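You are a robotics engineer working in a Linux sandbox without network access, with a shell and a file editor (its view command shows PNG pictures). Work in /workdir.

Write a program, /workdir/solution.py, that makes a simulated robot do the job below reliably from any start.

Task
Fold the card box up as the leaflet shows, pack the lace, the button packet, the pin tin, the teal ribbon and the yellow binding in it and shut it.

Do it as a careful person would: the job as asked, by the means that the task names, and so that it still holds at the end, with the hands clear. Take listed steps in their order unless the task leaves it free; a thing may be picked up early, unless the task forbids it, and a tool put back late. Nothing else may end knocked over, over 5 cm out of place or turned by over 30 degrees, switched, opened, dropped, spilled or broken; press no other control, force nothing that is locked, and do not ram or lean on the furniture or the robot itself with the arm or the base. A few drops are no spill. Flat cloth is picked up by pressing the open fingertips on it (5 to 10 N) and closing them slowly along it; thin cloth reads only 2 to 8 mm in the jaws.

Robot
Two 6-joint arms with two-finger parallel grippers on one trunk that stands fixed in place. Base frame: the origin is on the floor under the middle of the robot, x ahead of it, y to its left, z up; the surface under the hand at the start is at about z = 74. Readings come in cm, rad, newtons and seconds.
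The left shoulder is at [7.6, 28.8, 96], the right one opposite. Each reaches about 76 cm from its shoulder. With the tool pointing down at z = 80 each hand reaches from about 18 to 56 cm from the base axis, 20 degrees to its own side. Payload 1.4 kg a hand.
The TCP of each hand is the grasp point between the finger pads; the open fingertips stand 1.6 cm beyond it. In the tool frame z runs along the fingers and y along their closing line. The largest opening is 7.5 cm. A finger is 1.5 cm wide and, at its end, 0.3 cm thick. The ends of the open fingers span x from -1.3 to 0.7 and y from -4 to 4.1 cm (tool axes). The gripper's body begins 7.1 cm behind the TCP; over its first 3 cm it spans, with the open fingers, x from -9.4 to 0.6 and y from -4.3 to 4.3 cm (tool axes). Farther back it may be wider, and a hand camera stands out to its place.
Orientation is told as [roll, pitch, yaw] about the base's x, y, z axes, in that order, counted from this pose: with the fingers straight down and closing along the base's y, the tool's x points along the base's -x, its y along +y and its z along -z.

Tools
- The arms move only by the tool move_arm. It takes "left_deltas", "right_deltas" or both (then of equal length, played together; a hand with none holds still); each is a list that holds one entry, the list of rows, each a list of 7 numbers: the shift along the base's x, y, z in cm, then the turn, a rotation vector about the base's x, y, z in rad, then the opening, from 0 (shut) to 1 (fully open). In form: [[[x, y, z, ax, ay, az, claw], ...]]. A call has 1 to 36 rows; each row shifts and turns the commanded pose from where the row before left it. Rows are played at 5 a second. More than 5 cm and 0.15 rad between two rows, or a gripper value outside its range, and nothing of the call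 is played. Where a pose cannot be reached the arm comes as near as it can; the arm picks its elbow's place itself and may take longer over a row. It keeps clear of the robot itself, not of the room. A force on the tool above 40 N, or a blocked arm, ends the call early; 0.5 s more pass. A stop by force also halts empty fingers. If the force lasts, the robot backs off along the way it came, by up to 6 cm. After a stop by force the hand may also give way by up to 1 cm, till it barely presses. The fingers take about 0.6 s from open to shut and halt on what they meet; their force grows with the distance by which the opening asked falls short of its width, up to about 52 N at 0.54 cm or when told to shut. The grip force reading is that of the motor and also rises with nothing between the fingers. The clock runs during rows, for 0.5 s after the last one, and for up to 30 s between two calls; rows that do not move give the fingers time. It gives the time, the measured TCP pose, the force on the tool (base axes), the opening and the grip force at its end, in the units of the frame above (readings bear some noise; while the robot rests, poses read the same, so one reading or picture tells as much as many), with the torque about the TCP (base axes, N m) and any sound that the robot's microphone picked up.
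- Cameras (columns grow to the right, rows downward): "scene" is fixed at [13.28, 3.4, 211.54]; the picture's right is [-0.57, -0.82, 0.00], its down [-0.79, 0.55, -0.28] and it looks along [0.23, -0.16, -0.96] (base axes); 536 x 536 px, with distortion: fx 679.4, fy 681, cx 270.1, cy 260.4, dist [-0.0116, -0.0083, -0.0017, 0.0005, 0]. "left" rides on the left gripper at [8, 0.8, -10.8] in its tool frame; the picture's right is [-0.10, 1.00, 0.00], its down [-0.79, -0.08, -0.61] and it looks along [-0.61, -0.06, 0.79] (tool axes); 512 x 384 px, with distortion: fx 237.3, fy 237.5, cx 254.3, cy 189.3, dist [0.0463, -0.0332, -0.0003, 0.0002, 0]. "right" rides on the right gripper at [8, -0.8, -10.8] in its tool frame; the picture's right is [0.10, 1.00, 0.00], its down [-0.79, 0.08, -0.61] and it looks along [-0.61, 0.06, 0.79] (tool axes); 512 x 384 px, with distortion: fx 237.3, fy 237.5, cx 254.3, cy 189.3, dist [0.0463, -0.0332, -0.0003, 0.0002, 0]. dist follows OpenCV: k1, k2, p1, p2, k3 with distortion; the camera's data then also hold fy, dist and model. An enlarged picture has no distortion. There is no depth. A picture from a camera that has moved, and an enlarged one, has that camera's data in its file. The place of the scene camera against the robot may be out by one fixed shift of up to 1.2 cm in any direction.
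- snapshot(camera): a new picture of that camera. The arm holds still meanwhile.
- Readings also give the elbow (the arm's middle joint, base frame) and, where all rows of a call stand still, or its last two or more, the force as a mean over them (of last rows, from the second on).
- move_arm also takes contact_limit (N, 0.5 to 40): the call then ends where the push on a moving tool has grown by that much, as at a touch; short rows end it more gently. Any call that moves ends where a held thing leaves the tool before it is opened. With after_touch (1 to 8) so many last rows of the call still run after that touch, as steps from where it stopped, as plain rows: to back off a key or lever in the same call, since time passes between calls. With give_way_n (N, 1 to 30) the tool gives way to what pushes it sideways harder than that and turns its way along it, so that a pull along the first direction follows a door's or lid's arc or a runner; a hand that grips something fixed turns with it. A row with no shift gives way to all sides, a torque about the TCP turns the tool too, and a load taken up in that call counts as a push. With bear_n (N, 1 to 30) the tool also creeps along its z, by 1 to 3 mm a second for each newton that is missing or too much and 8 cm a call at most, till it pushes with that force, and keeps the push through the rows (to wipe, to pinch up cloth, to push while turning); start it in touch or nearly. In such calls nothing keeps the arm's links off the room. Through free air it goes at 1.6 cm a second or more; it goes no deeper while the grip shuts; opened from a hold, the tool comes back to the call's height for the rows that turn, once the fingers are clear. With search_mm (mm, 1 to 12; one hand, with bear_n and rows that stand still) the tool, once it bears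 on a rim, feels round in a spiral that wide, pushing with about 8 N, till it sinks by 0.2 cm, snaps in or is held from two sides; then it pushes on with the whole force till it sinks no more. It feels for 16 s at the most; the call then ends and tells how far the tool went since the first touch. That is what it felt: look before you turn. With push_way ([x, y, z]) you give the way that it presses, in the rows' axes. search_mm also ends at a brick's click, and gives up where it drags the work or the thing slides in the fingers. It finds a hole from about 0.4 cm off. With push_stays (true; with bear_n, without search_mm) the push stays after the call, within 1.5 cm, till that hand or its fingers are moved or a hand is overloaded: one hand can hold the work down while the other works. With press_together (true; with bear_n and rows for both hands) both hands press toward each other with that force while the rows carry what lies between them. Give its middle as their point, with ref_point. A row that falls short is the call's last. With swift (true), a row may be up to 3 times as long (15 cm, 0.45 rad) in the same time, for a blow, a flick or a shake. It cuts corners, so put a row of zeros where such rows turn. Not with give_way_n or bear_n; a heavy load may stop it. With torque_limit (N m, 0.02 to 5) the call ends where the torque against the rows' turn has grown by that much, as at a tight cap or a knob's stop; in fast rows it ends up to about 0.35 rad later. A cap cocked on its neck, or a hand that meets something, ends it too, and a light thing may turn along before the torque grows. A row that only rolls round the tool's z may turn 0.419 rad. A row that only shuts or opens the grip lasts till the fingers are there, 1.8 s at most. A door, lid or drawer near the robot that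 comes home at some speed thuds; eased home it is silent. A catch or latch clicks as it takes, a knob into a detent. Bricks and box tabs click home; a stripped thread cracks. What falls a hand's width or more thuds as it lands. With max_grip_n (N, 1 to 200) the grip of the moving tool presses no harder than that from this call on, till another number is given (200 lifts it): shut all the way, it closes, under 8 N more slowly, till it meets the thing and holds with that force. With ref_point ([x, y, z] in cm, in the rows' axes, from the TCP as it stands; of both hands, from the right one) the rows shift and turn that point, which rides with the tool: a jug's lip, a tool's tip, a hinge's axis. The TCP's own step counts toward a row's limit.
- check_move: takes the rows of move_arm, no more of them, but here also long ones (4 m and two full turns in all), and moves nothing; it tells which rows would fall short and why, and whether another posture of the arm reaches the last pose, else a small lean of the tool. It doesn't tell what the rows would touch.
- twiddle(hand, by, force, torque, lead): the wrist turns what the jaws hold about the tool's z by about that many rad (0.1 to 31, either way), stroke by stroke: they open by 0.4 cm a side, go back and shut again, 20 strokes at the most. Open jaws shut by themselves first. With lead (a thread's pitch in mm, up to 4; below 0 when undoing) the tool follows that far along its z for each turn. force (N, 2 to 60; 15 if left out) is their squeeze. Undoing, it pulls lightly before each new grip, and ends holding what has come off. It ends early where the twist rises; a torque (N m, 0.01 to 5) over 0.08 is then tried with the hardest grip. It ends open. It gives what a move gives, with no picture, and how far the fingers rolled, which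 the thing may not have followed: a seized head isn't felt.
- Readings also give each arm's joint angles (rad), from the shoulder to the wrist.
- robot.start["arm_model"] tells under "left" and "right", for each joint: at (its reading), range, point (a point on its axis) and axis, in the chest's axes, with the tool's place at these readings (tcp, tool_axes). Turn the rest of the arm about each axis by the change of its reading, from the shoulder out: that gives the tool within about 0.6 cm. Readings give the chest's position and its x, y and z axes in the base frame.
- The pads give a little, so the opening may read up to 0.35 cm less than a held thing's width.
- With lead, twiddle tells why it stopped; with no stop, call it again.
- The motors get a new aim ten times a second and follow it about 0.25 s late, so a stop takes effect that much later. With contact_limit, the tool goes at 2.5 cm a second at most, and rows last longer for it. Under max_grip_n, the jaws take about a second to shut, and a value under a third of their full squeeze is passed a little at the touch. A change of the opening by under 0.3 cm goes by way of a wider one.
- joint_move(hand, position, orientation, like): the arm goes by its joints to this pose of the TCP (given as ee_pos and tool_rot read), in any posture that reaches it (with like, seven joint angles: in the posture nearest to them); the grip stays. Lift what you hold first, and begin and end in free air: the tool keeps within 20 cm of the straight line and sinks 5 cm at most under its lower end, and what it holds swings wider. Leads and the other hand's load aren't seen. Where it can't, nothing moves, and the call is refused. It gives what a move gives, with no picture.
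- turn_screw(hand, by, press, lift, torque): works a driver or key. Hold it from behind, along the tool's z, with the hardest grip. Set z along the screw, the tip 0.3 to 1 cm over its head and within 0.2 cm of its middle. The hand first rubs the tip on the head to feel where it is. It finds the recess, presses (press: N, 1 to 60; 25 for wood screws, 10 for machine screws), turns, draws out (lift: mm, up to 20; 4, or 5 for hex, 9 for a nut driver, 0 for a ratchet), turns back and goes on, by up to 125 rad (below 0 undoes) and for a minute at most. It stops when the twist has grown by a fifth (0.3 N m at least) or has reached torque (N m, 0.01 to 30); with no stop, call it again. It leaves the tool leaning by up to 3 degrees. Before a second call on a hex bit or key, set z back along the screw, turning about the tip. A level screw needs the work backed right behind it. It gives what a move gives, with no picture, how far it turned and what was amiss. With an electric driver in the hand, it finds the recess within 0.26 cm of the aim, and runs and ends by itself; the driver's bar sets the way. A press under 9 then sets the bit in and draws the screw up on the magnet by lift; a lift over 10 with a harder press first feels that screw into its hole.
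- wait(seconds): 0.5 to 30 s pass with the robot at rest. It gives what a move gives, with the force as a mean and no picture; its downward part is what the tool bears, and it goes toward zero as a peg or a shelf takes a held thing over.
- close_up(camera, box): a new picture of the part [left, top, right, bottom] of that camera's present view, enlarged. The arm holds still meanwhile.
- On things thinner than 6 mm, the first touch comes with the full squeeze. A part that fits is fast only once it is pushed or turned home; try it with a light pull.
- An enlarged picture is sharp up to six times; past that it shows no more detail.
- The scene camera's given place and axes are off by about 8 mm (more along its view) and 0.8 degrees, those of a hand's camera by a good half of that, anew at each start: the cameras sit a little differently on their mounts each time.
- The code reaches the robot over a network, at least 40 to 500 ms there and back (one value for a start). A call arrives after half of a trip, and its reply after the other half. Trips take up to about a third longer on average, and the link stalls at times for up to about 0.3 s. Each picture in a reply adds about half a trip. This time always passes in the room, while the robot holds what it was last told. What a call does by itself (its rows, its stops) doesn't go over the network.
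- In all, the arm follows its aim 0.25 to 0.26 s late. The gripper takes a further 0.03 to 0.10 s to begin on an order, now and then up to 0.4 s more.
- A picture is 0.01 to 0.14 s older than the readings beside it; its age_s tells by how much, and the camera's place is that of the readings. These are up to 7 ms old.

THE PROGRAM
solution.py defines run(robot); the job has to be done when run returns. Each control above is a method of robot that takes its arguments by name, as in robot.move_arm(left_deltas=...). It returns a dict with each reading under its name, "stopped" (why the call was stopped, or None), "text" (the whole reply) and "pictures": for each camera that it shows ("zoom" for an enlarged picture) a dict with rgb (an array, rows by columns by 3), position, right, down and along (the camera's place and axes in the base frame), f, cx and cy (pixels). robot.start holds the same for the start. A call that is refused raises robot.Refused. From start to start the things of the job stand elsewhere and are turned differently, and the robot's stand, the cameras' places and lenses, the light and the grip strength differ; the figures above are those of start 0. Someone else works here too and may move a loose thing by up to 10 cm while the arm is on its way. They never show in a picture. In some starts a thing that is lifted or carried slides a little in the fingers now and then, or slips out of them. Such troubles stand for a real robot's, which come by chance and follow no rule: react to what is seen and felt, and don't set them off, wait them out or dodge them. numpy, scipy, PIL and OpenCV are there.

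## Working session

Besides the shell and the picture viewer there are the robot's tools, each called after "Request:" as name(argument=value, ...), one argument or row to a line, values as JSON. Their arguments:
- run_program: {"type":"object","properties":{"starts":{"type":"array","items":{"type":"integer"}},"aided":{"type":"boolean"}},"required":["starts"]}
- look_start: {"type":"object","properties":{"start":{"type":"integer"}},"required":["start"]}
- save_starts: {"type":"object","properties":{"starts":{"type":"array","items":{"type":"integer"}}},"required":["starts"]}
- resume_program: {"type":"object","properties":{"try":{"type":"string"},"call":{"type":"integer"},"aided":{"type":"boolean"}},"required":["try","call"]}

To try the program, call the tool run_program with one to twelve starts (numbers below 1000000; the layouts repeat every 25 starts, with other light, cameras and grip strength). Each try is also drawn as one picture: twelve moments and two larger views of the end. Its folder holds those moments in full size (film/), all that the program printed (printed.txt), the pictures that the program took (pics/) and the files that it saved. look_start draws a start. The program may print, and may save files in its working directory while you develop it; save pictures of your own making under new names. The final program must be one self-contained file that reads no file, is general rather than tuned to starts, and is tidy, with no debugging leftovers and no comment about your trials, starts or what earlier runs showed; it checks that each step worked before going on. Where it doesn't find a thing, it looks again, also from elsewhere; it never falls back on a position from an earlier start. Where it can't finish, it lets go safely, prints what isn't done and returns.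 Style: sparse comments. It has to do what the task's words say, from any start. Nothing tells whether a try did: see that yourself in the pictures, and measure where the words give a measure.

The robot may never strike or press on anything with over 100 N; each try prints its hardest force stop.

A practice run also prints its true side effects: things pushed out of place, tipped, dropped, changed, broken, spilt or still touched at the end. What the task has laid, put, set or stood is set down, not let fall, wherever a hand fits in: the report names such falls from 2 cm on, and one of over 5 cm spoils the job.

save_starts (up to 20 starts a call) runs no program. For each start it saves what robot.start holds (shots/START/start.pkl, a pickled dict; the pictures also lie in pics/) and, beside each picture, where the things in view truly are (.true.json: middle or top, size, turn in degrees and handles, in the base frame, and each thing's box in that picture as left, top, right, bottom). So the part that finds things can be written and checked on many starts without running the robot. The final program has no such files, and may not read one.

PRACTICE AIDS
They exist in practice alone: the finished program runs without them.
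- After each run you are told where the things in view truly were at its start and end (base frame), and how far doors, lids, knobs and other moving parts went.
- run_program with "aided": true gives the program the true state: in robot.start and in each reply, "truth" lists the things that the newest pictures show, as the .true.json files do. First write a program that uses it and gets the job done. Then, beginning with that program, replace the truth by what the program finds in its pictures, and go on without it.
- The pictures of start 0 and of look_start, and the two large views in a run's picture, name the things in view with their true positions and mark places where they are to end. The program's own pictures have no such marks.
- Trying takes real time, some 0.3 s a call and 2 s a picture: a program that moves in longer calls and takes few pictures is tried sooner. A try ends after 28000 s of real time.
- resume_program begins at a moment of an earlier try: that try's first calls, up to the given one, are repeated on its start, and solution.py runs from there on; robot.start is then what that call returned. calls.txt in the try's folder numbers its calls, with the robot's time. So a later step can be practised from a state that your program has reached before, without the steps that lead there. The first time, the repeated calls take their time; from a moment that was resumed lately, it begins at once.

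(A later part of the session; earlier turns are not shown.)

```bash
cd /workdir && cat src/a_arm.py
```

```text
import itertools

import cv2
import numpy as np
from scipy.spatial.transform import Rotation

X, Y, Z = np.eye(3)
DOWN = np.diag([-1.0, 1.0, -1.0])
OPEN = 7.5
JOINT_STIFFNESS = np.array([8000.0, 8000, 8000, 1000, 1000, 1000])  # N cm per rad
rad, deg, norm = np.radians, np.degrees, np.linalg.norm


class Trouble(Exception):
    pass


def vec(*a):
    return np.array(a, float)


def unit(v):
    return np.asarray(v, float) / norm(v)


def sin(a):
    return np.sin(rad(a))


def cos(a):
    return np.cos(rad(a))


def wrap(a, period=360):
    return (a + period / 2) % period - period / 2


def rot(v):
    return cv2.Rodrigues(np.asarray(v, float))[0]


def turn(axis, angle):
    return rot(np.asarray(axis, float) * rad(angle))


def rotvec(R):
    return Rotation.from_matrix(R).as_rotvec()


def heading(a):
    return vec(cos(a), sin(a), 0)


def bearing(v):
    return deg(np.arctan2(v[1], v[0]))


def attitude(camera, toward=0.0, lean=0.0):
    """Fingers down, the camera on the side `camera`, the wrist then leaned over to the side `toward`."""
    return turn(np.cross(Z, heading(toward)), lean) @ turn(Z, camera - 180) @ DOWN


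class Pose:
    """TCP place, tool axes and the opening in cm."""

    def __init__(self, p, R, w=0.0):
        self.p, self.R, self.w = np.asarray(p, float), R, w

    @classmethod
    def placing(cls, point, at, R, w=0.0):
        return cls(at - R @ point, R, w)

    def at(self, point):
        return self.p + np.asarray(point, float) @ self.R.T

    def shifted(self, d):
        return Pose(self.p + d, self.R, self.w)

    def opened(self, w):
        return Pose(self.p, self.R, w)

    def toward(self, other, t):
        return Pose(self.p + t * (other.p - self.p), rot(t * rotvec(other.R @ self.R.T)) @ self.R,
                    self.w + t * (other.w - self.w))


def finger_points(w, depths=(0.0, 1.5, 3.0)):
    """Corners of both fingers' cross sections at these distances from their ends, in the tool frame."""
    return np.array([(x, s * (w / 2 + y), 1.6 - d) for d in depths for s in (-1, 1)
                     for x in (0.6, -0.5 - d) for y in (0, 0.3 + 0.34 * d)])


def finger_section(R, height, w=0.0):
    """The fingers' level cross section this high above their ends, as offsets from the TCP."""
    low, high = finger_points(w, [0]) @ R.T, finger_points(w, [1]) @ R.T
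    return low + (high - low) * ((1.6 * R[2, 2] + height - low[:, 2]) / (high - low)[:, 2])[:, None]


def hand_bulk(pose):
    """Spheres round the hand: centres and radii."""
    y = pose.w / 2
    half = [(0, y, 0.5, 1), (-1.6, y, -3.1, 1.2), (-3.9, y, -3.7, 1), (-5, 2.4, -10.1, 1.7), (-8.3, 2.4, -7.3, 1.7), (-1.1, 2.6, -7.9, 1.7)]
    balls = np.array(half + [(x, -y, z, r) for x, y, z, r in half] +
                     [(-4.6, 0, -8, 3), (-8, 0, -10.2, 1.6), (-4.8, 0, -15, 2.7), (0.4, 0, -11.6, 1.6), (4, 0, -12, 1), (8.1, 0, -11.9, 1.8)])
    return pose.at(balls[:, :3]), balls[:, 3]


class Arm:
    def __init__(self, name, start):
        self.name, self.sign = name, 1.0 if name == 'right' else -1.0
        model, chest = start['arm_model'][name], np.array(start['chest position'])
        self.live = [0, 1, 3, 4, 5, 6]
        self.home, self.limits = np.array(model['at'])[self.live], np.array(model['range'])[self.live]
        self.points = np.array(model['point'])[self.live] + chest
        self.axes = np.array([unit(model['axis'][i]) for i in self.live])
        self.tcp = np.array(model['tcp']) + chest
        self.tool = Rotation.from_matrix(np.array(model['tool_axes']).T).as_matrix()
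        tcp, _, pts, _ = self.forward(np.zeros(6))
        self.foot = vec(*pts[0, :2], pts[1, 2])
        self.offset, self.upper = pts[1, 0] - pts[0, 0], pts[2, 2] - pts[1, 2]
        fore = pts[3] - pts[2]
        self.fore, self.crank = norm(fore[::2]), np.arctan2(-fore[0], fore[2])
        self.wrist = pts[4, 2] - pts[3, 2]
        self.hand = vec(tcp[0] - pts[5, 0], 0, abs(tcp[1] - pts[0, 1]))
        self.error = np.zeros(6)  # true joint angles less their readings
        self.holding = False
        self.read(start)
        self.sent = self.reading

    def read(self, reply):
        R = Rotation.from_euler('xyz', reply[self.name + '_tool_rot']).as_matrix() @ DOWN
        self.reading = Pose(reply[self.name + '_ee_pos'], R, reply[self.name + '_gripper_width'])
        self.q = self.inverse(self.reading)[0]
        self.width = self.reading.w

    def forward(self, q):
        R, t, pts, axes = np.eye(3), np.zeros(3), [], []
        for p, a, d in zip(self.points, self.axes, q - self.home):
            pts.append(R @ p + t)
            axes.append(R @ a)
            S = rot(a * d)
            t, R = t + R @ (p - S @ p), R @ S
        return R @ self.tcp + t, R @ self.tool, np.array(pts), np.array(axes)

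    def inverse(self, pose):
        """Joint angles for a pose, and how far (about cm) it is from the arm's limits."""
        z = pose.R[:, 2]
        w = pose.p - pose.R @ self.hand - self.foot
        azimuth = np.arctan2(w[1], w[0])
        out = vec(np.cos(azimuth), np.sin(azimuth), 0)
        pitch = np.arctan2(z @ out, z[2]) % (2 * np.pi)
        r, up = w @ out - self.offset - self.wrist * np.sin(pitch), w[2] - self.wrist * np.cos(pitch)
        d, a, b = np.hypot(r, up), self.upper, self.fore
        bend = np.arccos(np.clip((d * d - a * a - b * b) / (2 * a * b), -1, 1))
        q2, q3 = np.arctan2(r, up) - np.arctan2(b * np.sin(bend), a + b * np.cos(bend)), bend + self.crank
        x0 = np.cos(pitch) * out - np.sin(pitch) * Z
        swing = np.arccos(np.clip(self.sign * (z[1] * out[0] - z[0] * out[1]), -1, 1))
        roll = self.sign * np.arctan2(-x0 @ pose.R[:, 1], x0 @ pose.R[:, 0])
        q = vec(self.sign * azimuth, q2, q3, pitch - q2 - q3, swing, roll)
        return q, min(a + b - d, 20 * np.minimum(q - self.limits[:, 0], self.limits[:, 1] - q).min())

    def slack(self, pose):
        """How far (about cm) the pose is from the arm's limits and from the robot's body."""
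        centres, radii = hand_bulk(pose)
        plate = norm(np.maximum(0, centres[:, ::2] - (15, 85)), axis=1)
        shoulder = np.hypot(norm(centres[:, :2] - self.foot[:2], axis=1) - 7.5, np.maximum(0, centres[:, 2] - 103))
        return min(self.inverse(pose)[1], 1 + (np.minimum(plate, shoulder) - radii).min())

    def posed(self, q, w):
        return Pose(*self.forward(q)[:2], w)

    @property
    def pose(self):
        return self.posed(self.q + self.error, self.width)

    def give(self, pose, force, point):
        """How far the soft joints yield while this point of the tool exerts the force."""
        _, _, pts, axes = self.forward(self.inverse(pose)[0])
        return np.cross(axes, pose.at(point) - pts) @ force / JOINT_STIFFNESS

    def lag(self):
        return self.inverse(self.sent)[0] - self.q

    def felt(self, point):
        """The force that this point of the tool exerts, judged by the joints' lag."""
        p, R, pts, axes = self.forward(self.q)
        root = np.sqrt(JOINT_STIFFNESS)
        return np.linalg.lstsq(np.cross(axes, p + R @ point - pts) / root[:, None], self.lag() * root, rcond=None)[0]

    def order(self, pose, give=0.0):
        """The command that brings the hand to the pose; one too far ahead would count as a blocked arm."""
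        q = self.inverse(pose)[0] - self.error
        if np.any(give):
            here, ahead = self.posed(q, 0), self.posed(q + give, 0)
            q = q + give / max(1, np.abs(give).max() / 0.3, norm(ahead.p - here.p) / 10.3,
                               norm(rotvec(ahead.R @ here.R.T)) / 0.37)
        return self.posed(q, pose.w)

    def step_to(self, order):
        row = [*(order.p - self.sent.p), *rotvec(order.R @ self.sent.R.T), np.clip(order.w / OPEN, 0, 1)]
        self.sent = order
        return [float(a) for a in row]

    def pushing(self, pose, point, force):
        """The order that makes this point of the tool exert the force at the pose."""
        return self.order(pose, self.give(pose, force, point))

    def bulk(self, pose):
        """Spheres round the hand, wrist and forearm."""
        _, _, pts, axes = self.forward(self.inverse(pose)[0])
        centres, radii = hand_bulk(pose)
        out = axes[4] * np.sign(axes[4] @ (pts[4] - pts[3]))
        wrist = [pts[4] + 2.8 * out, pts[4], 0.7 * (pts[4] - 4 * out) + 0.3 * pts[3]]
        return np.vstack([centres, wrist, np.linspace(pts[3], pts[2], 5)]), np.r_[radii, 3.6, 2.7, 3.7, 5.2, 3.9, 3.5, 4.2, 6]

    def sweep(self, steps):
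        """The bulk at each step (pose, point, force), both where the hand is and where it is told to be."""
        bulks = [self.bulk(p) for pose, point, force in steps for p in (pose, self.pushing(pose, point, force))]
        return np.vstack([b[0] for b in bulks]), np.concatenate([b[1] for b in bulks])


def gap(a, b):
    return (norm(a[0][:, None] - b[0], axis=2) - a[1][:, None] - b[1]).min()


class Rig:
    def __init__(self, robot):
        self.robot, self.reply, self.safe = robot, robot.start, 83.0
        self.left, self.right = self.arms = Arm('left', robot.start), Arm('right', robot.start)

    def other(self, arm):
        return self.left if arm is self.right else self.right

    def note(self, reply):
        if 'left_ee_pos' in reply:
            self.reply = reply
            for arm in self.arms:
                arm.read(reply)
        return reply

    def play(self, paths, step=2.0, swing=0.12, hold=0, snap=False, **options):
        """Plays straight lines through each arm's orders; False if the robot stopped or fell short."""
        rows, last = [], [arm.sent for arm in paths]
        for goals in zip(*paths.values()):
            n = max(1, *(int(np.ceil(max(norm(b.p - a.p) / step, norm(rotvec(b.R @ a.R.T)) / swing))) for a, b in zip(last, goals)))
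            rows += [[a.toward(b, (k + 1) / n) for a, b in zip(last, goals)] for k in range(n)]
            last = goals
        if snap:
            rows = [[pose.opened(end.w) for pose, end in zip(row, last)] for row in rows]
        rows += [last] * hold
        for i in range(0, len(rows), 36):
            deltas = {arm.name + '_deltas': [[arm.step_to(row[k]) for row in rows[i:i + 36]]] for k, arm in enumerate(paths)}
            reply = self.note(self.robot.move_arm(**deltas, **options))
            if reply['stopped'] or 'as far as' in reply['text']:
                for arm in self.arms if reply['stopped'] else paths:
                    arm.sent = arm.reading.opened(arm.sent.w)
                return False
        return True

    def send(self, arm, orders, **options):
        return self.play({arm: orders}, **options)

    def go(self, arm, *poses, **options):
        return self.send(arm, [arm.order(p) for p in poses], **options)

    def route(self, arm, goal, height, margin=1.5):
        """Poses that lead to the goal at the height or above and round the other arm, or None."""
        def above(pose):
            return pose.shifted(Z * max(0, height - pose.at(finger_points(pose.w))[:, 2].min()))

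        def leg(a, b):
            return [above(arm.posed(q, goal.w)) for q in np.linspace(a, b, int(np.abs(b - a).max() / 0.15) + 2)[1:]]
        other = self.other(arm)
        taken = other.bulk(other.pose), other.bulk(other.sent)
        here = arm.pose.opened(arm.sent.w)

        def room(pose):
            bulk = arm.bulk(pose)
            return min(gap(bulk, taken[0]), gap(bulk, taken[1]), arm.slack(pose) + 1)
        need = min(margin, room(here) - 0.2, room(goal) - 0.2)
        qa, qb = arm.inverse(above(here))[0], arm.inverse(above(goal))[0]
        random = np.random.default_rng(0)
        for spread in np.linspace(0, 1, 120):
            via = qa + (qb - qa) * (0.5 + random.choice((-0.5, 0.5), 6) * (spread > 0) * random.random(6) ** 0.5)
            via += spread * random.normal((-0.2, 0, 0, 0, 0, 0), (0.3, 0.3, 0.3, 0.3, 0.2, 0.5))
            way = leg(qa, via) + leg(via, qb)
            if all(room(pose) > need for pose in way[:-1]):
                return [above(here), *way, goal]

    def travel(self, arm, goal, height):
        for attempt in range(3):
            way = self.route(arm, goal, height, 1.5 + attempt)
            if way is None and not self.other(arm).holding:
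                self.park(self.other(arm), False)
                way = self.route(arm, goal, height)
            if way and self.go(arm, *way, step=4.5, swing=0.14, snap=True):
                return
        raise Trouble('the %s hand cannot get where it is needed' % arm.name)

    def park(self, arm, insist=True):
        goal = Pose(vec(27, -30 * arm.sign, 92), attitude(180 + 10 * arm.sign), arm.sent.w)
        if insist:
            self.travel(arm, goal, self.safe)
        elif way := self.route(arm, goal, self.safe):
            self.go(arm, *way, step=3.5, swing=0.14)

    def settle(self, arm, pose, rounds=2):
        """Takes up the joints' friction, so that the hand truly stands at the pose."""
        for _ in range(rounds):
            if norm(arm.pose.p - pose.p) < 0.15:
                break
            self.send(arm, [arm.order(pose, 0.8 * arm.lag())])

    def touch(self, arm, pose, point, depth=1.8):
        """Lowers the hand until it bears lightly on what lies under the point; gives the pose there."""
        self.go(arm, pose.shifted(0.5 * Z), step=1.0)
        for down in np.arange(0.3, depth, 0.45):
            before = arm.pose.at(point)[2]
            self.go(arm, pose.shifted(-down * Z), step=0.4)
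            if before - arm.pose.at(point)[2] < 0.15:
                break
        return arm.pose.opened(pose.w)

    def bear(self, arm, pose, point, force, **options):
        return self.send(arm, [arm.pushing(pose, point, force)], step=0.8, swing=0.05, **options)

    def let_up(self, arm, by=3.0):
        here, arm.holding = arm.pose.opened(arm.sent.w), False
        self.go(arm, here.shifted(0.5 * Z), here.shifted(by * Z), step=2.0, swing=0.08)

    def follow(self, arm, steps, gain=0.5):
        """Leads the hand through (pose, point, expected force), making up for what it falls behind.
        False if it is stopped, or overshoots because nothing resists."""
        extra = np.zeros(6)
        for pose, point, force in steps:
            give = arm.give(pose, force, point)
            if not self.send(arm, [arm.order(pose, give + extra)], step=1.0, swing=0.06):
                return False
            trace(arm, point)
            if (arm.pose.at(point) - pose.at(point)) @ force > 2.0 * norm(force):
                return False
            extra += gain * (arm.lag() - give - extra)
        return True
```

```bash
cd /workdir && cat src/b_box.py src/e_lid.py src/z_dev.py
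```

```text
THICK = 0.3


def mirrored(half):
    return half + [(-u, v) for u, v in half[::-1]]


def blank():
    """name: parent, a point on the crease, the way out from it, outline; (u, v) in cm from the base's middle."""
    panels = {
        'base': (None, (0, 0), (1, 0), mirrored([(9.15, -8.15), (9.15, 8.15)])),
        'front': ('base', (0, -8.15), (0, -1), mirrored([(9.2, -12.96), (9.2, -8.15)])),
        'top': ('front', (0, -12.96), (0, -1), mirrored([(8.8, -13.63), (8.8, -12.96)])),
        'inner': ('top', (0, -13.63), (0, -1), mirrored([(3.3, -18.15), (3.55, -18.45), (6.55, -18.45),
                                                         (6.8, -18.15), (8.6, -18.15), (8.8, -13.63)])),
        'back': ('base', (0, 8.15), (0, 1), mirrored([(9.15, 8.15), (9.15, 12.96)])),
        'lid': ('back', (0, 12.96), (0, 1), mirrored([(8.7, 12.96), (8.7, 28.25)])),
        'flap': ('lid', (0, 28.25), (0, 1), mirrored([(8.1, 28.25), (7.05, 32.2)])),
    }
    for name, s in (('near', -1), ('far', 1)):
        def side(points):
            return [(s * u, v) for u, v in points[::s]]
        wall = name + ' wall'
        panels[wall] = ('base', (9.15 * s, 0), (s, 0), side([(9.15, -7.85), (13.95, -7.85), (13.95, 7.85), (9.15, 7.85)]))
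        panels[name + ' front ear'] = (wall, (9.35 * s, -7.83), (0, -1), side(
            [(9.35, -13.75), (12.75, -13.75), (13.75, -11.75), (13.75, -7.83), (9.35, -7.83)]))
        panels[name + ' back ear'] = (wall, (9.35 * s, 7.83), (0, 1), side(
            [(9.35, 7.83), (13.75, 7.83), (13.75, 11.3), (12.75, 13.3), (9.35, 13.3)]))
        panels[name + ' wing'] = ('lid', (8.7 * s, 20.6), (s, 0), side(
            [(8.7, 13.6), (9.4, 13.7), (10.2, 14.2), (11.2, 15.3), (12.0, 16.6), (12.65, 18.0), (12.65, 26.0), (8.7, 27.5)]))
    return panels


PANELS = blank()


class Box:
    def __init__(self, origin, yaw):
        self.origin, self.yaw = np.asarray(origin, float), yaw
        self.angle = dict.fromkeys(PANELS, 0.0)

    @property
    def R(self):
        return turn(Z, self.yaw)

    def at(self, u, v, z=0.0):
        return self.origin + self.R @ (u, v, z)

    def local(self, p):
        return (p - self.origin) @ self.R

    def frame(self, name, angles=None):
        """R, t that take the flat blank's (u, v, height over the card's middle) to where this panel is."""
        parent, hinge, out, _ = PANELS[name]
        if parent is None:
            return self.R, self.origin + Z * THICK / 2
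        R, t = self.frame(parent, angles)
        S = turn(np.cross((*out, 0), Z), (angles or {}).get(name, self.angle[name]))
        hinge = vec(*hinge, 0)
        return R @ S, t + R @ (hinge - S @ hinge)

    def crease(self, name):
        """A point on the panel's crease, the way the unfolded panel points, and the way it first moves."""
        parent, hinge, out, _ = PANELS[name]
        R, t = self.frame(parent)
        return R @ (*hinge, 0) + t, R @ (*out, 0), R @ Z

    def clearance(self, points, skip=()):
        """How far these points stay from the panels that stand up."""
        least = 9.0
        for name, (_, _, _, outline) in PANELS.items():
            R, t = self.frame(name)
            outline = np.c_[outline, np.zeros(len(outline))]
            if name not in skip and (outline @ R[2] + t[2]).max() > self.origin[2] + 1:
                p = (points - t) @ R
                least = min(least, norm(p - np.clip(p, outline.min(0), outline.max(0)), axis=1).min())
        return least


class Flap:
    """A wing or the flap of the standing lid, taken between the fingers."""

    def __init__(self, box, name, raised):
        _, hinge, out, _ = PANELS[name]
        R, t = box.frame('lid', {'back': raised, 'lid': 0})
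        self.out, self.normal, self.up = R @ (*out, 0), R @ Z, R @ Y
        self.point = R @ (hinge[0], 28.25 if name == 'flap' else 24.6, 0) + t

    def axes(self, a):
        return self.out * cos(a) + self.normal * sin(a), self.normal * cos(a) - self.out * sin(a)

    def wing(self, a, tilt, w, r=2.7, lift=0.0):
        """From above, the camera on the side of the crease."""
        radial, _ = self.axes(a)
        z, x = -self.up * cos(tilt) - radial * sin(tilt), self.up * sin(tilt) - radial * cos(tilt)
        return Pose.placing(1.6 * Z, self.point + r * radial + lift * self.up, np.c_[x, np.cross(z, x), z], w)

    def squeeze(self, inward, a, tilt, w, side, lift=0.0):
        """One finger behind the lid, this far inward from the crease, the other before the folded wing."""
        radial, normal = self.axes(-a)
        z = -self.up * cos(tilt) - radial * sin(tilt)
        x = side * (self.up * sin(tilt) - radial * cos(tilt))
        at = self.point - inward * self.out - THICK / 2 * self.normal + w / 2 * normal + lift * self.up
        return Pose.placing(1.6 * Z, at, np.c_[x, np.cross(z, x), z], w)

    def flap(self, a, tilt, w, side, along=0.0, r=1.3):
        radial, _ = self.axes(a)
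        axis = np.cross(self.up, self.normal)
        z, x = -radial * cos(tilt) - axis * sin(tilt), side * (radial * sin(tilt) - axis * cos(tilt))
        return Pose.placing(1.6 * Z, self.point + r * radial + along * axis, np.c_[x, np.cross(z, x), z], w)


np.set_printoptions(precision=2, suppress=True, linewidth=220)
def log(*a):
    with open('log.txt', 'a') as f:
        print(*a, file=f)
TRUE={'left side':'near wall','right side':'far wall','left front ear':'near front ear','right front ear':'far front ear','left back ear':'near back ear','right back ear':'far back ear','front wall':'front','wall top':'top','inner wall':'inner','back wall':'back','lid':'lid','left lid wing':'near wing','right lid wing':'far wing','lid flap':'flap'}
ABBR={'near wall':'nW','far wall':'fW','near front ear':'nF','far front ear':'fF','near back ear':'nB','far back ear':'fB','front':'F','top':'T','inner':'I','back':'B','lid':'L','near wing':'nw','far wing':'fw','flap':'fl'}
DEV={'rig':None,'true':None,'watch':[], 'seen':set()}
def truth_in(r):
    b=DEV['true']; DEV['seen']=set()
    for t in r.get('truth',[]):
        if t['name']=='card box':
            if b is None: b=DEV['true']=Box([0,0,74],0)
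            b.origin=vec(t['centre'][0],t['centre'][1],74); b.yaw=t['yaw']; DEV['tilt']=(t.get('tilt'),t['centre'][2])
    T={t['name']:t for t in r.get('truth',[])}
    for k,v in TRUE.items():
        if 'card box '+k in T and b is not None:
            b.angle[v]=T['card box '+k]['now']; DEV['seen'].add(v)
    DEV.setdefault('things',{}).update({k:v for k,v in T.items() if not k.startswith('card')})
def tstate(names=None):
    b=DEV['true']
    if b is None: return ''
    return '(%.1f %.1f %.0f%s) '%(*b.origin[:2],b.yaw,' tilt%s'%(DEV['tilt'],) if DEV['tilt'][0] else '')+' '.join('%s%.0f%s'%(ABBR[n],b.angle[n],'' if n in DEV['seen'] else '?') for n in ABBR if (n in names if names else abs(b.angle[n])>1))
def trace(arm,point,tag='  .'):
    b=DEV['true']
    if b is not None and DEV.get('verbose',1): log(tag,arm.name[0],'tip',b.local(arm.pose.at(point)),'F',arm.felt(np.asarray(point,float))@b.R,'w%.2f lag%.2f %.1f'%(arm.width,np.abs(arm.lag()).max(),norm(arm.sent.p-arm.reading.p)),tstate(DEV['watch']))
_note=Rig.note
def note2(self,reply):
    truth_in(reply); DEV['calls']=DEV.get('calls',0)+1
    notes=[l for l in reply['text'].split('\n') if not l.startswith(('clock','left_','right_','chest')) and 'allow a turn' not in l and 'stops so far' not in l and 'picture' not in l and l not in ('taken','')]
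    if notes: log('NOTE',[n[:170] for n in notes])
    return _note(self,reply)
Rig.note=note2
import pickle,glob
def mark(tag):
    n=DEV.get('calls',0)+DEV.get('base',0); rig=DEV['rig']; b=DEV['true']
    log('== %s call %d t%.0f'%(tag,n,rig.reply['clock']),tstate())
    pickle.dump({'arms':[(vars(a.sent),a.error) for a in rig.arms],'true':b and vars(b),'reply':{k:v for k,v in rig.reply.items() if k!='pictures'},'things':DEV.get('things'),'extra':DEV['save']() if 'save' in DEV else None},open('state%d.pkl'%n,'wb'))
def zoom(rig,uvz=(0,0,2),half=20):
    sc=DEV['scene']; p=DEV['true'].at(*uvz); d=p-sc['position']; z=d@sc['along']
    c=sc['f']*np.array([d@sc['right'],d@sc['down']])/z+[sc['cx'],sc['cy']]; w=half*sc['f']/z
    rig.note(rig.robot.close_up(camera='scene',box=[int(c[0]-w),int(c[1]-w),int(c[0]+w),int(c[1]+w)]))
def snap(rig,name): rig.note(rig.robot.snapshot(camera=name))
def dev_rig(robot,run=None,base=0):
    if run:
        S=DEV['loaded']=pickle.load(open(glob.glob('/workdir/runs/%s*/state%d.pkl'%(run,base))[0],'rb'))
        for k,v in S['reply'].items(): robot.start.setdefault(k,v)
    rig=DEV['rig']=Rig(robot); DEV['base']=base
    if run:
        for a,(s,e) in zip(rig.arms,S['arms']): a.sent=Pose(**s); a.error=e
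        if S['true']: DEV['true']=Box([0,0,74],0); vars(DEV['true']).update(S['true']); DEV['tilt']=(0,0)
        DEV['things']=S['things']
    r=rig.note(robot.snapshot(camera='scene')); DEV['scene']=r['pictures']['scene']
    return rig

def park(rig,arm): rig.park(arm)
def parks(rig):
    for a in sorted(rig.arms,key=lambda a:a.sign*a.pose.p[1]): park(rig,a)
def look(rig,tag): parks(rig); snap(rig,'scene'); mark(tag)
EDGE={0:27.5,1:27,2:27,3:23,4:26,5:22,6:33,7:22,8:31,9:27,10:32,11:22,12:28,13:23.5,14:22,15:28.5,16:22.5,17:17,18:22,19:32}
def which(box):
    import json
    best=None
    for s in range(20):
        t=[t for t in json.load(open('/workdir/shots/%d/pics/000_scene.true.json'%s))['things'] if t['name']=='card box']
        if t and norm(vec(*t[0]['centre'][:2])-box.origin[:2])<.3: return s

CAL={14:([-.74,-1.25,2.37,-2.38,-.73,5.46],[.36,.49,-.69,.87,1.64,.42])}
def calibrated(rig,s=14):
    for a,e in zip(rig.arms,CAL[s]): a.error=rad(e)
def expect(angles):
    if DEV.get('dry'): DEV['true'].angle.update(angles)
```

```bash
cd /workdir && cat src/d_fold.py
```

```text
HOLD_FORCE = 24.0
LIFT_GAP, LIFT_ROLL = 3.5, -12.0


def lowest(R, y=0.0):
    """The corner of a fingertip that comes lowest."""
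    return vec(0.55 * np.clip(-R[2, 0] / 0.1, -1, 1), y, 1.6)


def hand_points(pose):
    return pose.at(finger_points(pose.w, np.arange(0, 8, 0.7)))


class Crease:
    """A crease that lies on the table, seen along it: x runs inward from it, z up. The edge to be lifted lies
    `reach` outside it, or, where that is negative, on the other side."""

    def __init__(self, box, name, along, camera, lean, reach, lead=15):
        point, out, _ = box.crease(name)
        self.out, self.reach = out * np.sign(reach), abs(reach)
        self.axis = np.cross(self.out, Z)
        self.point, self.camera, self.lean, self.lead = point + along * self.axis, camera, lean, lead

    def at(self, x, z):
        return self.point - x * self.out + z * Z

    def axes(self, roll):
        """Fingers closing across the crease; a positive roll lifts the outer one."""
        side = bearing(self.camera * self.axis) - self.camera * np.clip(self.lean / 2, -6, 6)
        return turn(self.axis, roll) @ attitude(side, side, self.lean)

    def tip(self, outer, w):
        R = self.axes(0)
        return lowest(R, outer * np.sign(R[:, 1] @ self.out) * w / 2)

    def pose(self, outer, x, z, roll, w):
        return Pose.placing(self.tip(outer, w), self.at(x, z), self.axes(roll), w)

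    def force(self, a, push, moment):
        """A push along the panel at the angle a, and what it takes to give this moment."""
        return (moment / self.reach * (Z * cos(a) - self.out * sin(a))) - push * (self.out * cos(a) + Z * sin(a))

    def on_edge(self, a, push=0.0, moment=0.0, under=0.0):
        """The outer pad pressed on the edge of the panel at the angle a: pose, fingertip and force."""
        pose = self.pose(1, -self.reach * cos(a), self.reach * sin(a) - 0.15 - under, LIFT_ROLL + 0.7 * max(0, a - 8), OPEN)
        return pose, self.tip(1, OPEN), self.force(a, push, moment)

    def arc(self, a, under=0.0):
        """The outer finger behind the panel at the angle a."""
        r = self.reach - np.interp(a, [25, 45, 75, 110, 140], [0, 0.4, 1.3, 1.4, 0.9])
        r -= max(0, self.reach - 5) * np.interp(a, [0, 60], [0, 0.22])
        x, z = -r * cos(a) - 0.15 * sin(a), max(-0.15 - under, r * sin(a) - np.interp(a, [25, 45, 75], [0.7 + under, 0.7, 0]))
        w = np.interp(a, [20, 60], [OPEN, LIFT_GAP])
        moment = np.interp(a, [0, 12, 30, 60, 135], [0, 19, 17, 18, 22]) * self.reach / (self.reach - 0.5)
        return (self.pose(1, x, z, np.interp(a, [50, 110, 140, 170], [-self.lead, 0, 0, -10]), w), self.tip(1, w),
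                self.force(a, np.interp(a, [25, 60], [22 / self.reach, 0]), moment))

    def pressed(self, a, force):
        pose, tip, _ = self.arc(a)
        return pose, tip, force * (Z * cos(a + 10) - self.out * sin(a + 10))


class Folder:
    def __init__(self, rig, box):
        self.rig, self.box = rig, box

    def pins(self, spots, force=HOLD_FORCE):
        """Ways for an arm to pin the card down with its shut fingers: merit and step."""
        def ways(arm):
            for spot in spots:
                home = bearing(arm.foot - spot)
                for camera, (toward, lean) in itertools.product((-70, -35, 0, 35, 70), [(0, 0), *itertools.product((-90, -45, 0, 45), (14, 28))]):
                    R = attitude(home + arm.sign * camera, home - arm.sign * toward, lean)
                    pose = Pose.placing(lowest(R), spot, R)
                    if arm.slack(pose) > 1 and self.box.clearance(hand_points(pose)) > 1:
                        yield -lean / 15 - abs(camera) / 100, (pose, lowest(R), -force * Z)
        return ways

    def grips(self, wall, places, roll=0.0):
        """Ways for an arm to take a standing wall between its fingers: merit and step."""
        def ways(arm):
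            for v, camera, lean in itertools.product(places, (-1, 1), (-24, -12, 0, 12, 24)):
                c = Crease(self.box, wall, 0, camera, lean, 4.8)
                c.point = c.point + self.box.R @ (0, v, 0)
                pose = c.pose(0, 2.4 * sin(roll), 2.4 * cos(roll), roll, 3.5)
                if arm.slack(pose) > 1:
                    yield -abs(lean) / 25, (pose, 0 * Z, 0 * Z)
        return ways

    def pair(self, works, helps, line=None):
        """The best of the works (merit, arm, key steps, plan), with one of the ways for the other hand to help."""
        best, holds, rated = None, {}, []
        for merit, arm, steps, plan in works:
            slack = min(arm.slack(step[0]) for step in steps)
            if slack > 0.8:
                rated.append((merit + min(4, slack) / 2, arm, steps, plan))
        for merit, arm, steps, plan in sorted(rated, key=lambda w: -w[0])[:30]:
            holder = self.rig.other(arm)
            if holder not in holds:
                holds[holder] = [(m + min(holder.slack(step[0]), 4) / 2, step[0], holder.sweep([step])) for m, step in helps(holder)]
            swept = arm.sweep(steps)
            for m, pose, bulk in holds[holder]:
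                room = gap(swept, bulk)
                off = 0 if line is None else abs((pose.p - steps[0][0].p) @ line)
                total = merit + m + min(room, 4) - off * off / 6
                if room > 1 and (best is None or total > best[0]):
                    best = total, arm, plan, pose, room
        if best is None:
            raise Trouble('the hands cannot both reach the box')
        log('pair', best[1].name, [x for x in best[2] if not isinstance(x, Arm)] if isinstance(best[2], tuple) else '', 'hold', self.box.local(best[3].p), best[3].R[:, 2], 'room %.1f merit %.1f' % (best[4], best[0]))
        return best[1:4]

    def take(self, arm, grip):
        self.rig.travel(arm, grip.shifted(4 * Z), self.box.origin[2] + 7)
        self.rig.go(arm, grip, step=2)
        self.rig.settle(arm, grip, 1)
        self.rig.send(arm, [arm.sent.opened(0)], hold=1, max_grip_n=15)
        trace(arm, 0 * Z, 'took')
        arm.holding = True

    def release(self, arm):
        self.rig.send(arm, [arm.order(arm.pose.opened(4))], snap=True, hold=1)
        self.rig.let_up(arm, 5)

    def pin(self, arm, pose, force=HOLD_FORCE, brace=0.0):
        point = lowest(pose.R)
        self.rig.travel(arm, pose.shifted(2 * Z), self.box.origin[2] + 8)
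        pose = self.rig.touch(arm, pose, point)
        self.rig.send(arm, [arm.pushing(pose, point, -force * Z + k * brace) for k in (0, 1)], step=0.8, swing=0.05)
        trace(arm, point, 'pin')
        arm.holding = True

    def plan_fold(self, name, reach, lead, places, spots, keys):
        works = []
        for arm, along, camera, lean in itertools.product(self.rig.arms, places, (-1, 1), (-20, -10, 10, 20, 30)):
            c = Crease(self.box, name, along, camera, lean, reach, lead)
            works.append((-abs(lean - 8) / 12, arm, keys(c), (along, camera, lean, reach, lead)))
        return self.pair(works, self.pins(spots), c.axis)

    def slide(self, goal):
        """Presses a fingertip of each hand on the flat blank and slides it to where the goal lies."""
        rig, box = self.rig, self.box
        n = int(max(norm(goal.origin - box.origin) / 2, abs(goal.yaw - box.yaw) / 5)) + 2
        way = [Box(box.origin + t * (goal.origin - box.origin), box.yaw + t * (goal.yaw - box.yaw)) for t in np.linspace(0, 1, n)]
        paths = {}
        for arm, v in ((rig.left, 21), (rig.right, -6)):
            ways = []
            for u, lean in itertools.product((-6, -3, 0, 3, 6), (0, 12, 24)):
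                home = bearing(arm.foot - box.at(u, v))
                R = attitude(home, home, lean)
                poses = [Pose.placing(lowest(R), b.at(u, v, THICK), turn(Z, b.yaw - box.yaw) @ R) for b in way]
                inside = min(poses[0].p[0], poses[-1].p[0]) - self.table_edge
                ways.append((min(4, inside - 2, arm.slack(poses[0]), arm.slack(poses[-1])) - lean / 20 - abs(u) / 10, poses))
            paths[arm] = max(ways, key=lambda w: w[0])[1]
        for arm, poses in paths.items():
            rig.travel(arm, poses[0].shifted(2 * Z), box.origin[2] + 6)
            level = rig.touch(arm, poses[0], lowest(poses[0].R)).p - poses[0].p
            paths[arm] = [pose.shifted(level) for pose in poses]
        pull = {arm: 3.5 * (poses[-1].p - poses[0].p) / max(2, norm(poses[-1].p - poses[0].p)) for arm, poses in paths.items()}
        rig.play({arm: [arm.pushing(poses[0], lowest(poses[0].R), -6 * Z)] +
                  [arm.pushing(pose, lowest(pose.R), pull[arm] - 6 * Z) for pose in poses] for arm, poses in paths.items()}, step=1.0, swing=0.06)
        for arm, poses in paths.items():
            log('slid', arm.pose.p - poses[-1].p)
        rig.play({arm: [arm.pushing(arm.pose, lowest(arm.pose.R), -4 * Z), arm.order(arm.pose.shifted(0.5 * Z)), arm.order(arm.pose.shifted(4 * Z))]
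                  for arm in paths}, step=1.0, swing=0.06)

    def find_level(self, arm, c, pose, tip, height):
        """Brings the finger down on the table beside the panel, and sets the crease's height by it."""
        start = pose.shifted(1.3 * c.out)
        self.rig.travel(arm, start.shifted(2 * Z), self.box.origin[2] + height)
        c.point = c.point + Z * (self.rig.touch(arm, start, tip).at(tip)[2] - start.at(tip)[2] + 0.08)
        trace(arm, tip, 'touch')

    def lever(self, arm, c, moment, to, under=0.0, push=8.0):
        """Presses the outer pad on the edge and takes it up till the crease gives; False if the edge slips off."""
        rig, (edge, tip, _) = self.rig, c.on_edge(0, under=under)
        if under:
            rig.travel(arm, edge.shifted(1.3 * c.out + 3 * Z), self.box.origin[2] + 3)
            rig.go(arm, edge.shifted(1.3 * c.out), step=1.0)
        else:
            self.find_level(arm, c, edge, tip, 3)
            edge = c.on_edge(0)[0]
        forces = ((0, 0), (push, 0)) if under else ((0, 4), (push, 4), (push + 1, 3), (push + 1, 2), (push, 1.2))
        rig.send(arm, [arm.pushing(edge, tip, -f * c.out - down * Z) for f, down in forces], step=0.8, swing=0.05, hold=1)
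        trace(arm, tip, 'slide')
        found = (arm.pose.at(tip) - edge.at(tip)) @ c.out
        held = abs(found) < 2.2
        if held:
            c.point = c.point + found * c.out
        for angles in np.linspace(0, to, 12).reshape(4, 3):
            if held:
                rig.send(arm, [arm.pushing(*c.on_edge(a, push, moment * min(1, a / 15), under)) for a in angles], step=1.0, swing=0.06)
                trace(arm, tip, 'up')
                held = norm(arm.pose.at(tip) - c.on_edge(angles[-1], under=under)[0].at(tip)) < 2.5
        return held

    def bend(self, arm, c, rest, to, under=0.0, press=0.0):
        """Gets the outer pad under the panel's edge, pushes it over to the angle, and lets it back gently."""
        rig, (first, tip, _) = self.rig, c.arc(0, under)
        if under:
            rig.travel(arm, first.shifted(1.3 * c.out + 3 * Z), self.box.origin[2] + 3)
            rig.go(arm, first.shifted(1.3 * c.out), step=1.0)
        else:
            self.find_level(arm, c, first, tip, 3)
        rig.send(arm, [arm.pushing(c.arc(0, under)[0], tip, -f * c.out - (0 if under else 2) * Z) for f in (1, 5)], step=0.8, swing=0.05)
        trace(arm, tip, 'slide')
        angles = [a for a in (10, 17, 25, 35, 45, 60, 75, 90, 105, 120, 135, 150, 163) if rest < a < to - 3] + [to] * 2
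        if not rig.follow(arm, [c.arc(a, under) for a in angles]):
            rig.let_up(arm, 2)
            return False
        if press:
            off = arm.pose.p - c.arc(to)[0].p
            for f in np.linspace(8, press, 4):
                pose, tip, force = c.pressed(135 + 1.3 * (f - 6), f)
                rig.bear(arm, pose.shifted(off), tip, force)
                trace(arm, tip, 'press')
        rig.go(arm, *[c.arc(a)[0] for a in np.linspace(to - 5, 0.7 * to - 30, 5)], step=1.2)
        rig.let_up(arm, 4)
        return True

    def set_up(self, arm, pose, hold, force=HOLD_FORCE, brace=0.0):
        """Brings the working hand over its place and pins the card with the other."""
        self.rig.travel(arm, pose.shifted(6 * Z), self.box.origin[2] + 8)
        self.pin(self.rig.other(arm), hold, force, brace)

    def loosen_far_wall(self, under):
        box = self.box
        arm, plan, hold = self.plan_fold('far wall', -23.1, 0, (-4, 0, 4), [box.at(10.8, v, THICK) for v in (-4, 0, 4)],
                                         lambda c: [c.on_edge(0, -2), c.on_edge(0, 8), c.on_edge(32, 8, 40)])
        c = Crease(box, 'far wall', *plan)
        self.set_up(arm, c.on_edge(0)[0], hold, brace=4 * c.out)
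        held = self.lever(arm, c, 40, 32, under)
        if held:
            self.rig.send(arm, [arm.pushing(*c.on_edge(*step, under)) for step in ((19, 8, 20), (5, 5, 0), (4, -2, 0))], step=1.5, swing=0.08)
        self.rig.let_up(arm, 2)
        self.rig.let_up(self.rig.other(arm), 7)
        return held

    def fold_side(self, name, under=0.0, to=135, press=20):
        box, s = self.box, -1 if name.startswith('near') else 1
        spots = [box.at(s * u, v, THICK) for u in (-6, -3, 0, 3) for v in (-5, 0, 5)]
        spots = [p for p in spots if p[0] > self.table_edge + 2]
        arm, plan, hold = self.plan_fold(name, 4.8, 14, (-5, 0, 5), spots, lambda c: [
            (c.arc(0)[0].shifted(1.3 * c.out), Z, 0 * Z), *(c.arc(a) for a in (10, 50, 90, to)), c.pressed(155, press)])
        c = Crease(box, name, *plan)
        self.set_up(arm, c.arc(0)[0], hold, brace=3 * c.out)
        done = self.bend(arm, c, 5, to, under, press)
        self.rig.let_up(self.rig.other(arm), 7)
        return done

    def loosen(self, name, spots, walls, to=32, roll=0, places=(-5, 0, 5)):
        """Pins a flat panel and tips the rest up by a standing wall, so that the panel's edge stays off the table."""
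        rig, box = self.rig, self.box
        hinge, out, _ = box.crease(name)
        hinge, out = vec(*hinge[:2], box.origin[2]), heading(bearing(out))

        def tipped(pose, a):
            S = turn(np.cross(Z, out), a)
            return Pose.placing(Z, hinge + S @ (pose.at(Z) - hinge), pose.R), Z, S @ Z * 2.5 * (a > 0)
        works = [(merit, arm, [tipped(grip, a) for a in (0, to / 2, to)], grip) for arm, wall in itertools.product(rig.arms, walls)
                 for merit, (grip, _, _) in self.grips(wall, places, roll)(arm) if (hinge - grip.p) @ out > 11]
        arm, grip, hold = self.pair(works, self.pins([box.at(u, v, THICK) for u, v in spots], 20))
        self.set_up(arm, grip, hold, 20)
        self.take(arm, grip)
        grip = arm.pose
        rig.send(arm, [arm.pushing(*tipped(grip, a)) for a in np.linspace(0, to, 6)], step=2, swing=0.08)
        trace(arm, 0 * Z, 'tipped')
        rig.go(arm, *[tipped(grip, a)[0] for a in np.linspace(to, 1, 5)], step=2, swing=0.08)
        self.release(arm)
        rig.let_up(rig.other(arm), 7)

    def ear_pose(self, name, a, arm, skew, lean, stretch):
        """A finger's straight edge, low behind the ear at the angle a, and how far its upper part stands before its end.
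        Pushed high up, the ear would lean the wall in and dig into the card below."""
        hinge, out, normal = self.box.crease(name)
        normal = heading(bearing(normal))
        n, home, w = normal * cos(a) - out * sin(a), bearing(arm.foot - hinge), 5.0 * (skew != 0)
        middle = wrap(bearing(normal - out) + skew - home)
        R = attitude(home + np.clip(middle + wrap(bearing(n) - bearing(normal - out)), -108, 108), bearing(-n), lean)
        R = turn(np.cross(Z, heading(home)), stretch * np.interp(abs(a - 25), [12, 45], [0, 1])) @ R
        side = -np.sign(skew)
        pusher = finger_points(1, [0])[:, 1] * side >= 0
        end, rise = R @ (0, side * w / 2, 1.6), np.interp(a, [45, 80], [0, 1.4])
        low, high = (finger_points(w, [0]) @ R.T)[pusher] - end, finger_section(R, 3.4 - rise, w)[pusher] - end
        touching = np.vstack([low, high])
        weights = np.exp(touching @ n / 0.15)
        at = hinge - normal * np.interp(a, [60, 135], [0, 1.2]) + 3.8 * (out * cos(a) + normal * sin(a)) - n * THICK / 2 - weights @ touching / weights.sum()
        rise = max(rise, -0.3 - (finger_points(w, [0]) @ R.T - end)[:, 2].min())
        return Pose(vec(*at[:2], self.box.origin[2] + 1.2 + rise) - end, R, w), (high @ n).max() - (low @ n).max()

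    def ear_works(self, name, arms, angles):
        works, starting = [], angles[0] < 20
        for plan in itertools.product(arms, (0, -75, 75) if starting else (0,), (0, 5, 12), (0, 15)):
            poses, overhangs = zip(*[self.ear_pose(name, a, *plan) for a in angles])
            if not starting or (max(overhangs[1:3]) < 0.1 and all(self.box.clearance(hand_points(p), [name]) > 0.35 for p in poses[1:])):
                works.append((-plan[2] / 20 - max(overhangs[1:]) - 5 * starting * max(-0.2, *overhangs[1:3]), plan[0], [(p, Z, 0 * Z) for p in poses], plan))
        return works

    def push_ear(self, name, arm, plan, start, to):
        poses = [self.ear_pose(name, a, *plan)[0] for a in np.linspace(start, to, 10)]
        self.rig.travel(arm, poses[0], self.box.origin[2] + 6.5)
        self.rig.go(arm, *poses, step=1.8)
        self.rig.settle(arm, poses[-1], 1)
        trace(arm, vec(0, 0, 1.6), 'ear')
        back = [self.ear_pose(name, a, *plan)[0] for a in np.linspace(to, 0.5 * to, 4)]
        self.rig.go(arm, *back, back[-1].shifted(4 * Z), step=2.0)

    def fold_ear(self, name, to=158):
        rig, box = self.rig, self.box
        start, behind = box.angle[name] - 20, 1 if 'front' in name else -1
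        pins = self.pins([box.at(u, behind * v, THICK) for u in (-4, 0, 4) for v in (4, 6)], 15)
        if start < 20:
            arm, plan, hold = self.pair(self.ear_works(name, rig.arms, (start, 13, 35, 70, 100)), pins)
            self.set_up(arm, self.ear_pose(name, start, *plan)[0], hold, 15)
            self.push_ear(name, arm, plan, start, 100)
            rig.let_up(rig.other(arm), 7)
            start = 25
        arm, plan, hold = self.pair(self.ear_works(name, rig.arms, (start, 70, 110, to)), pins)
        self.set_up(arm, self.ear_pose(name, start, *plan)[0], hold, 15)
        self.push_ear(name, arm, plan, start, to)
        rig.let_up(rig.other(arm), 7)

    def stand_wall(self, arm, name, v):
        """Pushes a side wall upright from outside; the stiffness of its crease keeps it there."""
        best = []
        for camera, lean in itertools.product((-1, 1), (-12, 0, 12, 24)):
            c = Crease(self.box, name, 0, camera, lean, 4.8)
            c.point = c.point + self.box.R @ (0, v, 0)
            poses = [c.pose(1, x, z, -5, 3.5) for x, z in ((-2.8, 7), (-2.8, 3.4), (0.1, 3.4))]
            room = min(gap(arm.bulk(p), self.rig.other(arm).bulk(self.rig.other(arm).pose)) for p in poses)
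            best.append((min(room, 3, *map(arm.slack, poses)) - abs(lean) / 30, poses, c))
        merit, poses, c = max(best, key=lambda b: b[0])
        log('stand', name, merit)
        self.rig.travel(arm, poses[1], self.box.origin[2] + 6.5)
        self.rig.send(arm, [arm.pushing(poses[2], c.tip(1, 3.5), -3 * c.out)], step=1.0)
        trace(arm, c.tip(1, 3.5), 'stand')
        self.rig.go(arm, poses[2].shifted(1.0 * c.out), poses[0].shifted(-1.5 * c.out), step=2.0)

    def roll_steps(self, c):
        """The inner finger takes the inner wall over the top and down; the outer one comes down behind the front wall."""
        steps = []
        for x, z, w, roll, fx, fz in ((-7.6, 4.2, 6, -8, 0, 0), (-5.0, 6.0, 6, -8, 1.5, 1), (-2.4, 7.4, 6, -8, 2.5, 0.5), (0, 7.9, 6, -8, 3, 0),
                                      (1.6, 8.0, 6, -8, 5, -1.5), (3.0, 7.4, 6, -8, 4.5, -4), (4.0, 6.2, 6, -8, 2.5, -6),
                                      (4.4, 4.8, 6, -8, 0, -7), (3.9, 3.5, 4.4, -5, 0, -7), (3.0, 2.4, 3.2, -2, 2, -6),
                                      (1.9, 1.9, 2.0, 0, 4, -4), (1.0, 1.8, 0.9, 0, 5, -3)):
            steps.append((c.pose(-1, x, z, roll, w), c.tip(-1, w), fz * Z - fx * c.out))
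        return steps
```

Request:
resume_program(
  try="065_start14",
  call=283,
  aided=true,
)

```text
start 14: the program ran to its end; ended at 648 s after 36 calls; force stops 1, the hardest at 40 N; side effects: trim box is still touched; picture: runs/070_start14/film.png
truly, at the start (base frame, cm): card box middle [40.1, -4.6, 74.1], turned 10.0 degrees; lace middle [35.9, 34.5, 74.9], turned 166.0 degrees; card box inside top [40.1, -4.4, 74.3], turned 10.0 degrees; button packet middle [62.3, 33.9, 74.9], turned -16.0 degrees; pin tin middle [60.5, -25.9, 74.9], turned -12.0 degrees; teal ribbon middle [42.0, -30.7, 74.9], turned 151.0 degrees; yellow binding middle [49.5, -43.3, 74.9], turned 73.0 degrees; card box left back ear middle [26.9, 3.7, 74.1], turned to 0.0 degrees (shut 90.0, open 0.0); card box left lid wing middle [26.0, 14.1, 74.1], turned to 0.0 degrees (shut 90.0, open 0.0); card box back wall middle [38.2, 5.8, 74.1], turned to -0.0 degrees (shut 90.0, open 0.0); card box left side middle [28.7, -6.6, 74.1], turned to 0.0 degrees (shut 90.0, open 0.0); card box lid middle [36.4, 15.7, 74.1], turned to 0.0 degrees (shut 90.0, open 0.0); card box left front ear middle [30.6, -17.2, 74.1], turned to -0.0 degrees (shut 90.0, open 0.0); card box front wall middle [42.0, -15.0, 74.1], turned to -0.0 degrees (shut 90.0, open 0.0); card box wall top middle [42.5, -17.7, 74.1], turned to -0.0 degrees (shut 90.0, open 0.0); card box lid flap middle [34.7, 25.2, 74.1], turned to 0.0 degrees (shut 90.0, open 0.0)
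truly, at the end (base frame, cm): card box middle [39.5, -7.9, 74.1], turned 4.0 degrees; lace middle [35.9, 34.5, 74.9], turned 166.0 degrees; card box inside top [39.5, -7.7, 74.3], turned 4.0 degrees; button packet middle [62.3, 33.9, 74.9], turned -16.0 degrees; pin tin middle [60.5, -25.9, 74.9], turned -12.0 degrees; teal ribbon middle [42.0, -30.5, 74.9], turned 152.0 degrees; yellow binding middle [49.5, -43.3, 74.9], turned 73.0 degrees; card box left side middle [30.3, -8.5, 76.6], turned to 89.0 degrees (shut 90.0, open 0.0); card box inner wall middle [40.0, -15.3, 76.6], turned to 92.9 degrees (shut 90.0, open 0.0); card box front wall middle [40.1, -16.0, 76.6], turned to 89.4 degrees (shut 90.0, open 0.0); card box left front ear middle [33.8, -16.2, 76.6], turned to 89.6 degrees (shut 90.0, open 0.0); card box wall top middle [40.0, -15.7, 79.0], turned to 86.2 degrees (shut 90.0, open 0.0); card box left back ear middle [32.4, -0.3, 76.6], turned to 85.0 degrees (shut 90.0, open 0.0); card box back wall middle [38.7, 2.7, 74.2], turned to 0.0 degrees (shut 90.0, open 0.0); card box right side middle [48.6, -7.2, 76.6], turned to 89.1 degrees (shut 90.0, open 0.0); card box right back ear middle [45.4, 0.8, 76.6], turned to 80.2 degrees (shut 90.0, open 0.0)
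truly, parts that move: card box left back ear turns from 90 (shut) to 0 (open) degrees: 0 at the start, 0 to 85 on the way, 85 at the end; card box left lid wing turns from 90 (shut) to 0 (open) degrees: 0 at the start, 0 to 1.1 on the way, 1.1 at the end; card box back wall turns from 90 (shut) to 0 (open) degrees: -0 at the start, -0.1 to 0.3 on the way, 0 at the end; card box left side turns from 90 (shut) to 0 (open) degrees: 0 at the start, 0 to 91.6 on the way, 89 at the end; card box lid turns from 90 (shut) to 0 (open) degrees: 0 at the start, -0.3 to 0.1 on the way, -0 at the end; card box left front ear turns from 90 (shut) to 0 (open) degrees: -0 at the start, -0 to 90.1 on the way, 89.6 at the end; card box front wall turns from 90 (shut) to 0 (open) degrees: -0 at the start, -0 to 90.6 on the way, 89.4 at the end; card box wall top turns from 90 (shut) to 0 (open) degrees: -0 at the start, -0 to 86.3 on the way, 86.2 at the end
```

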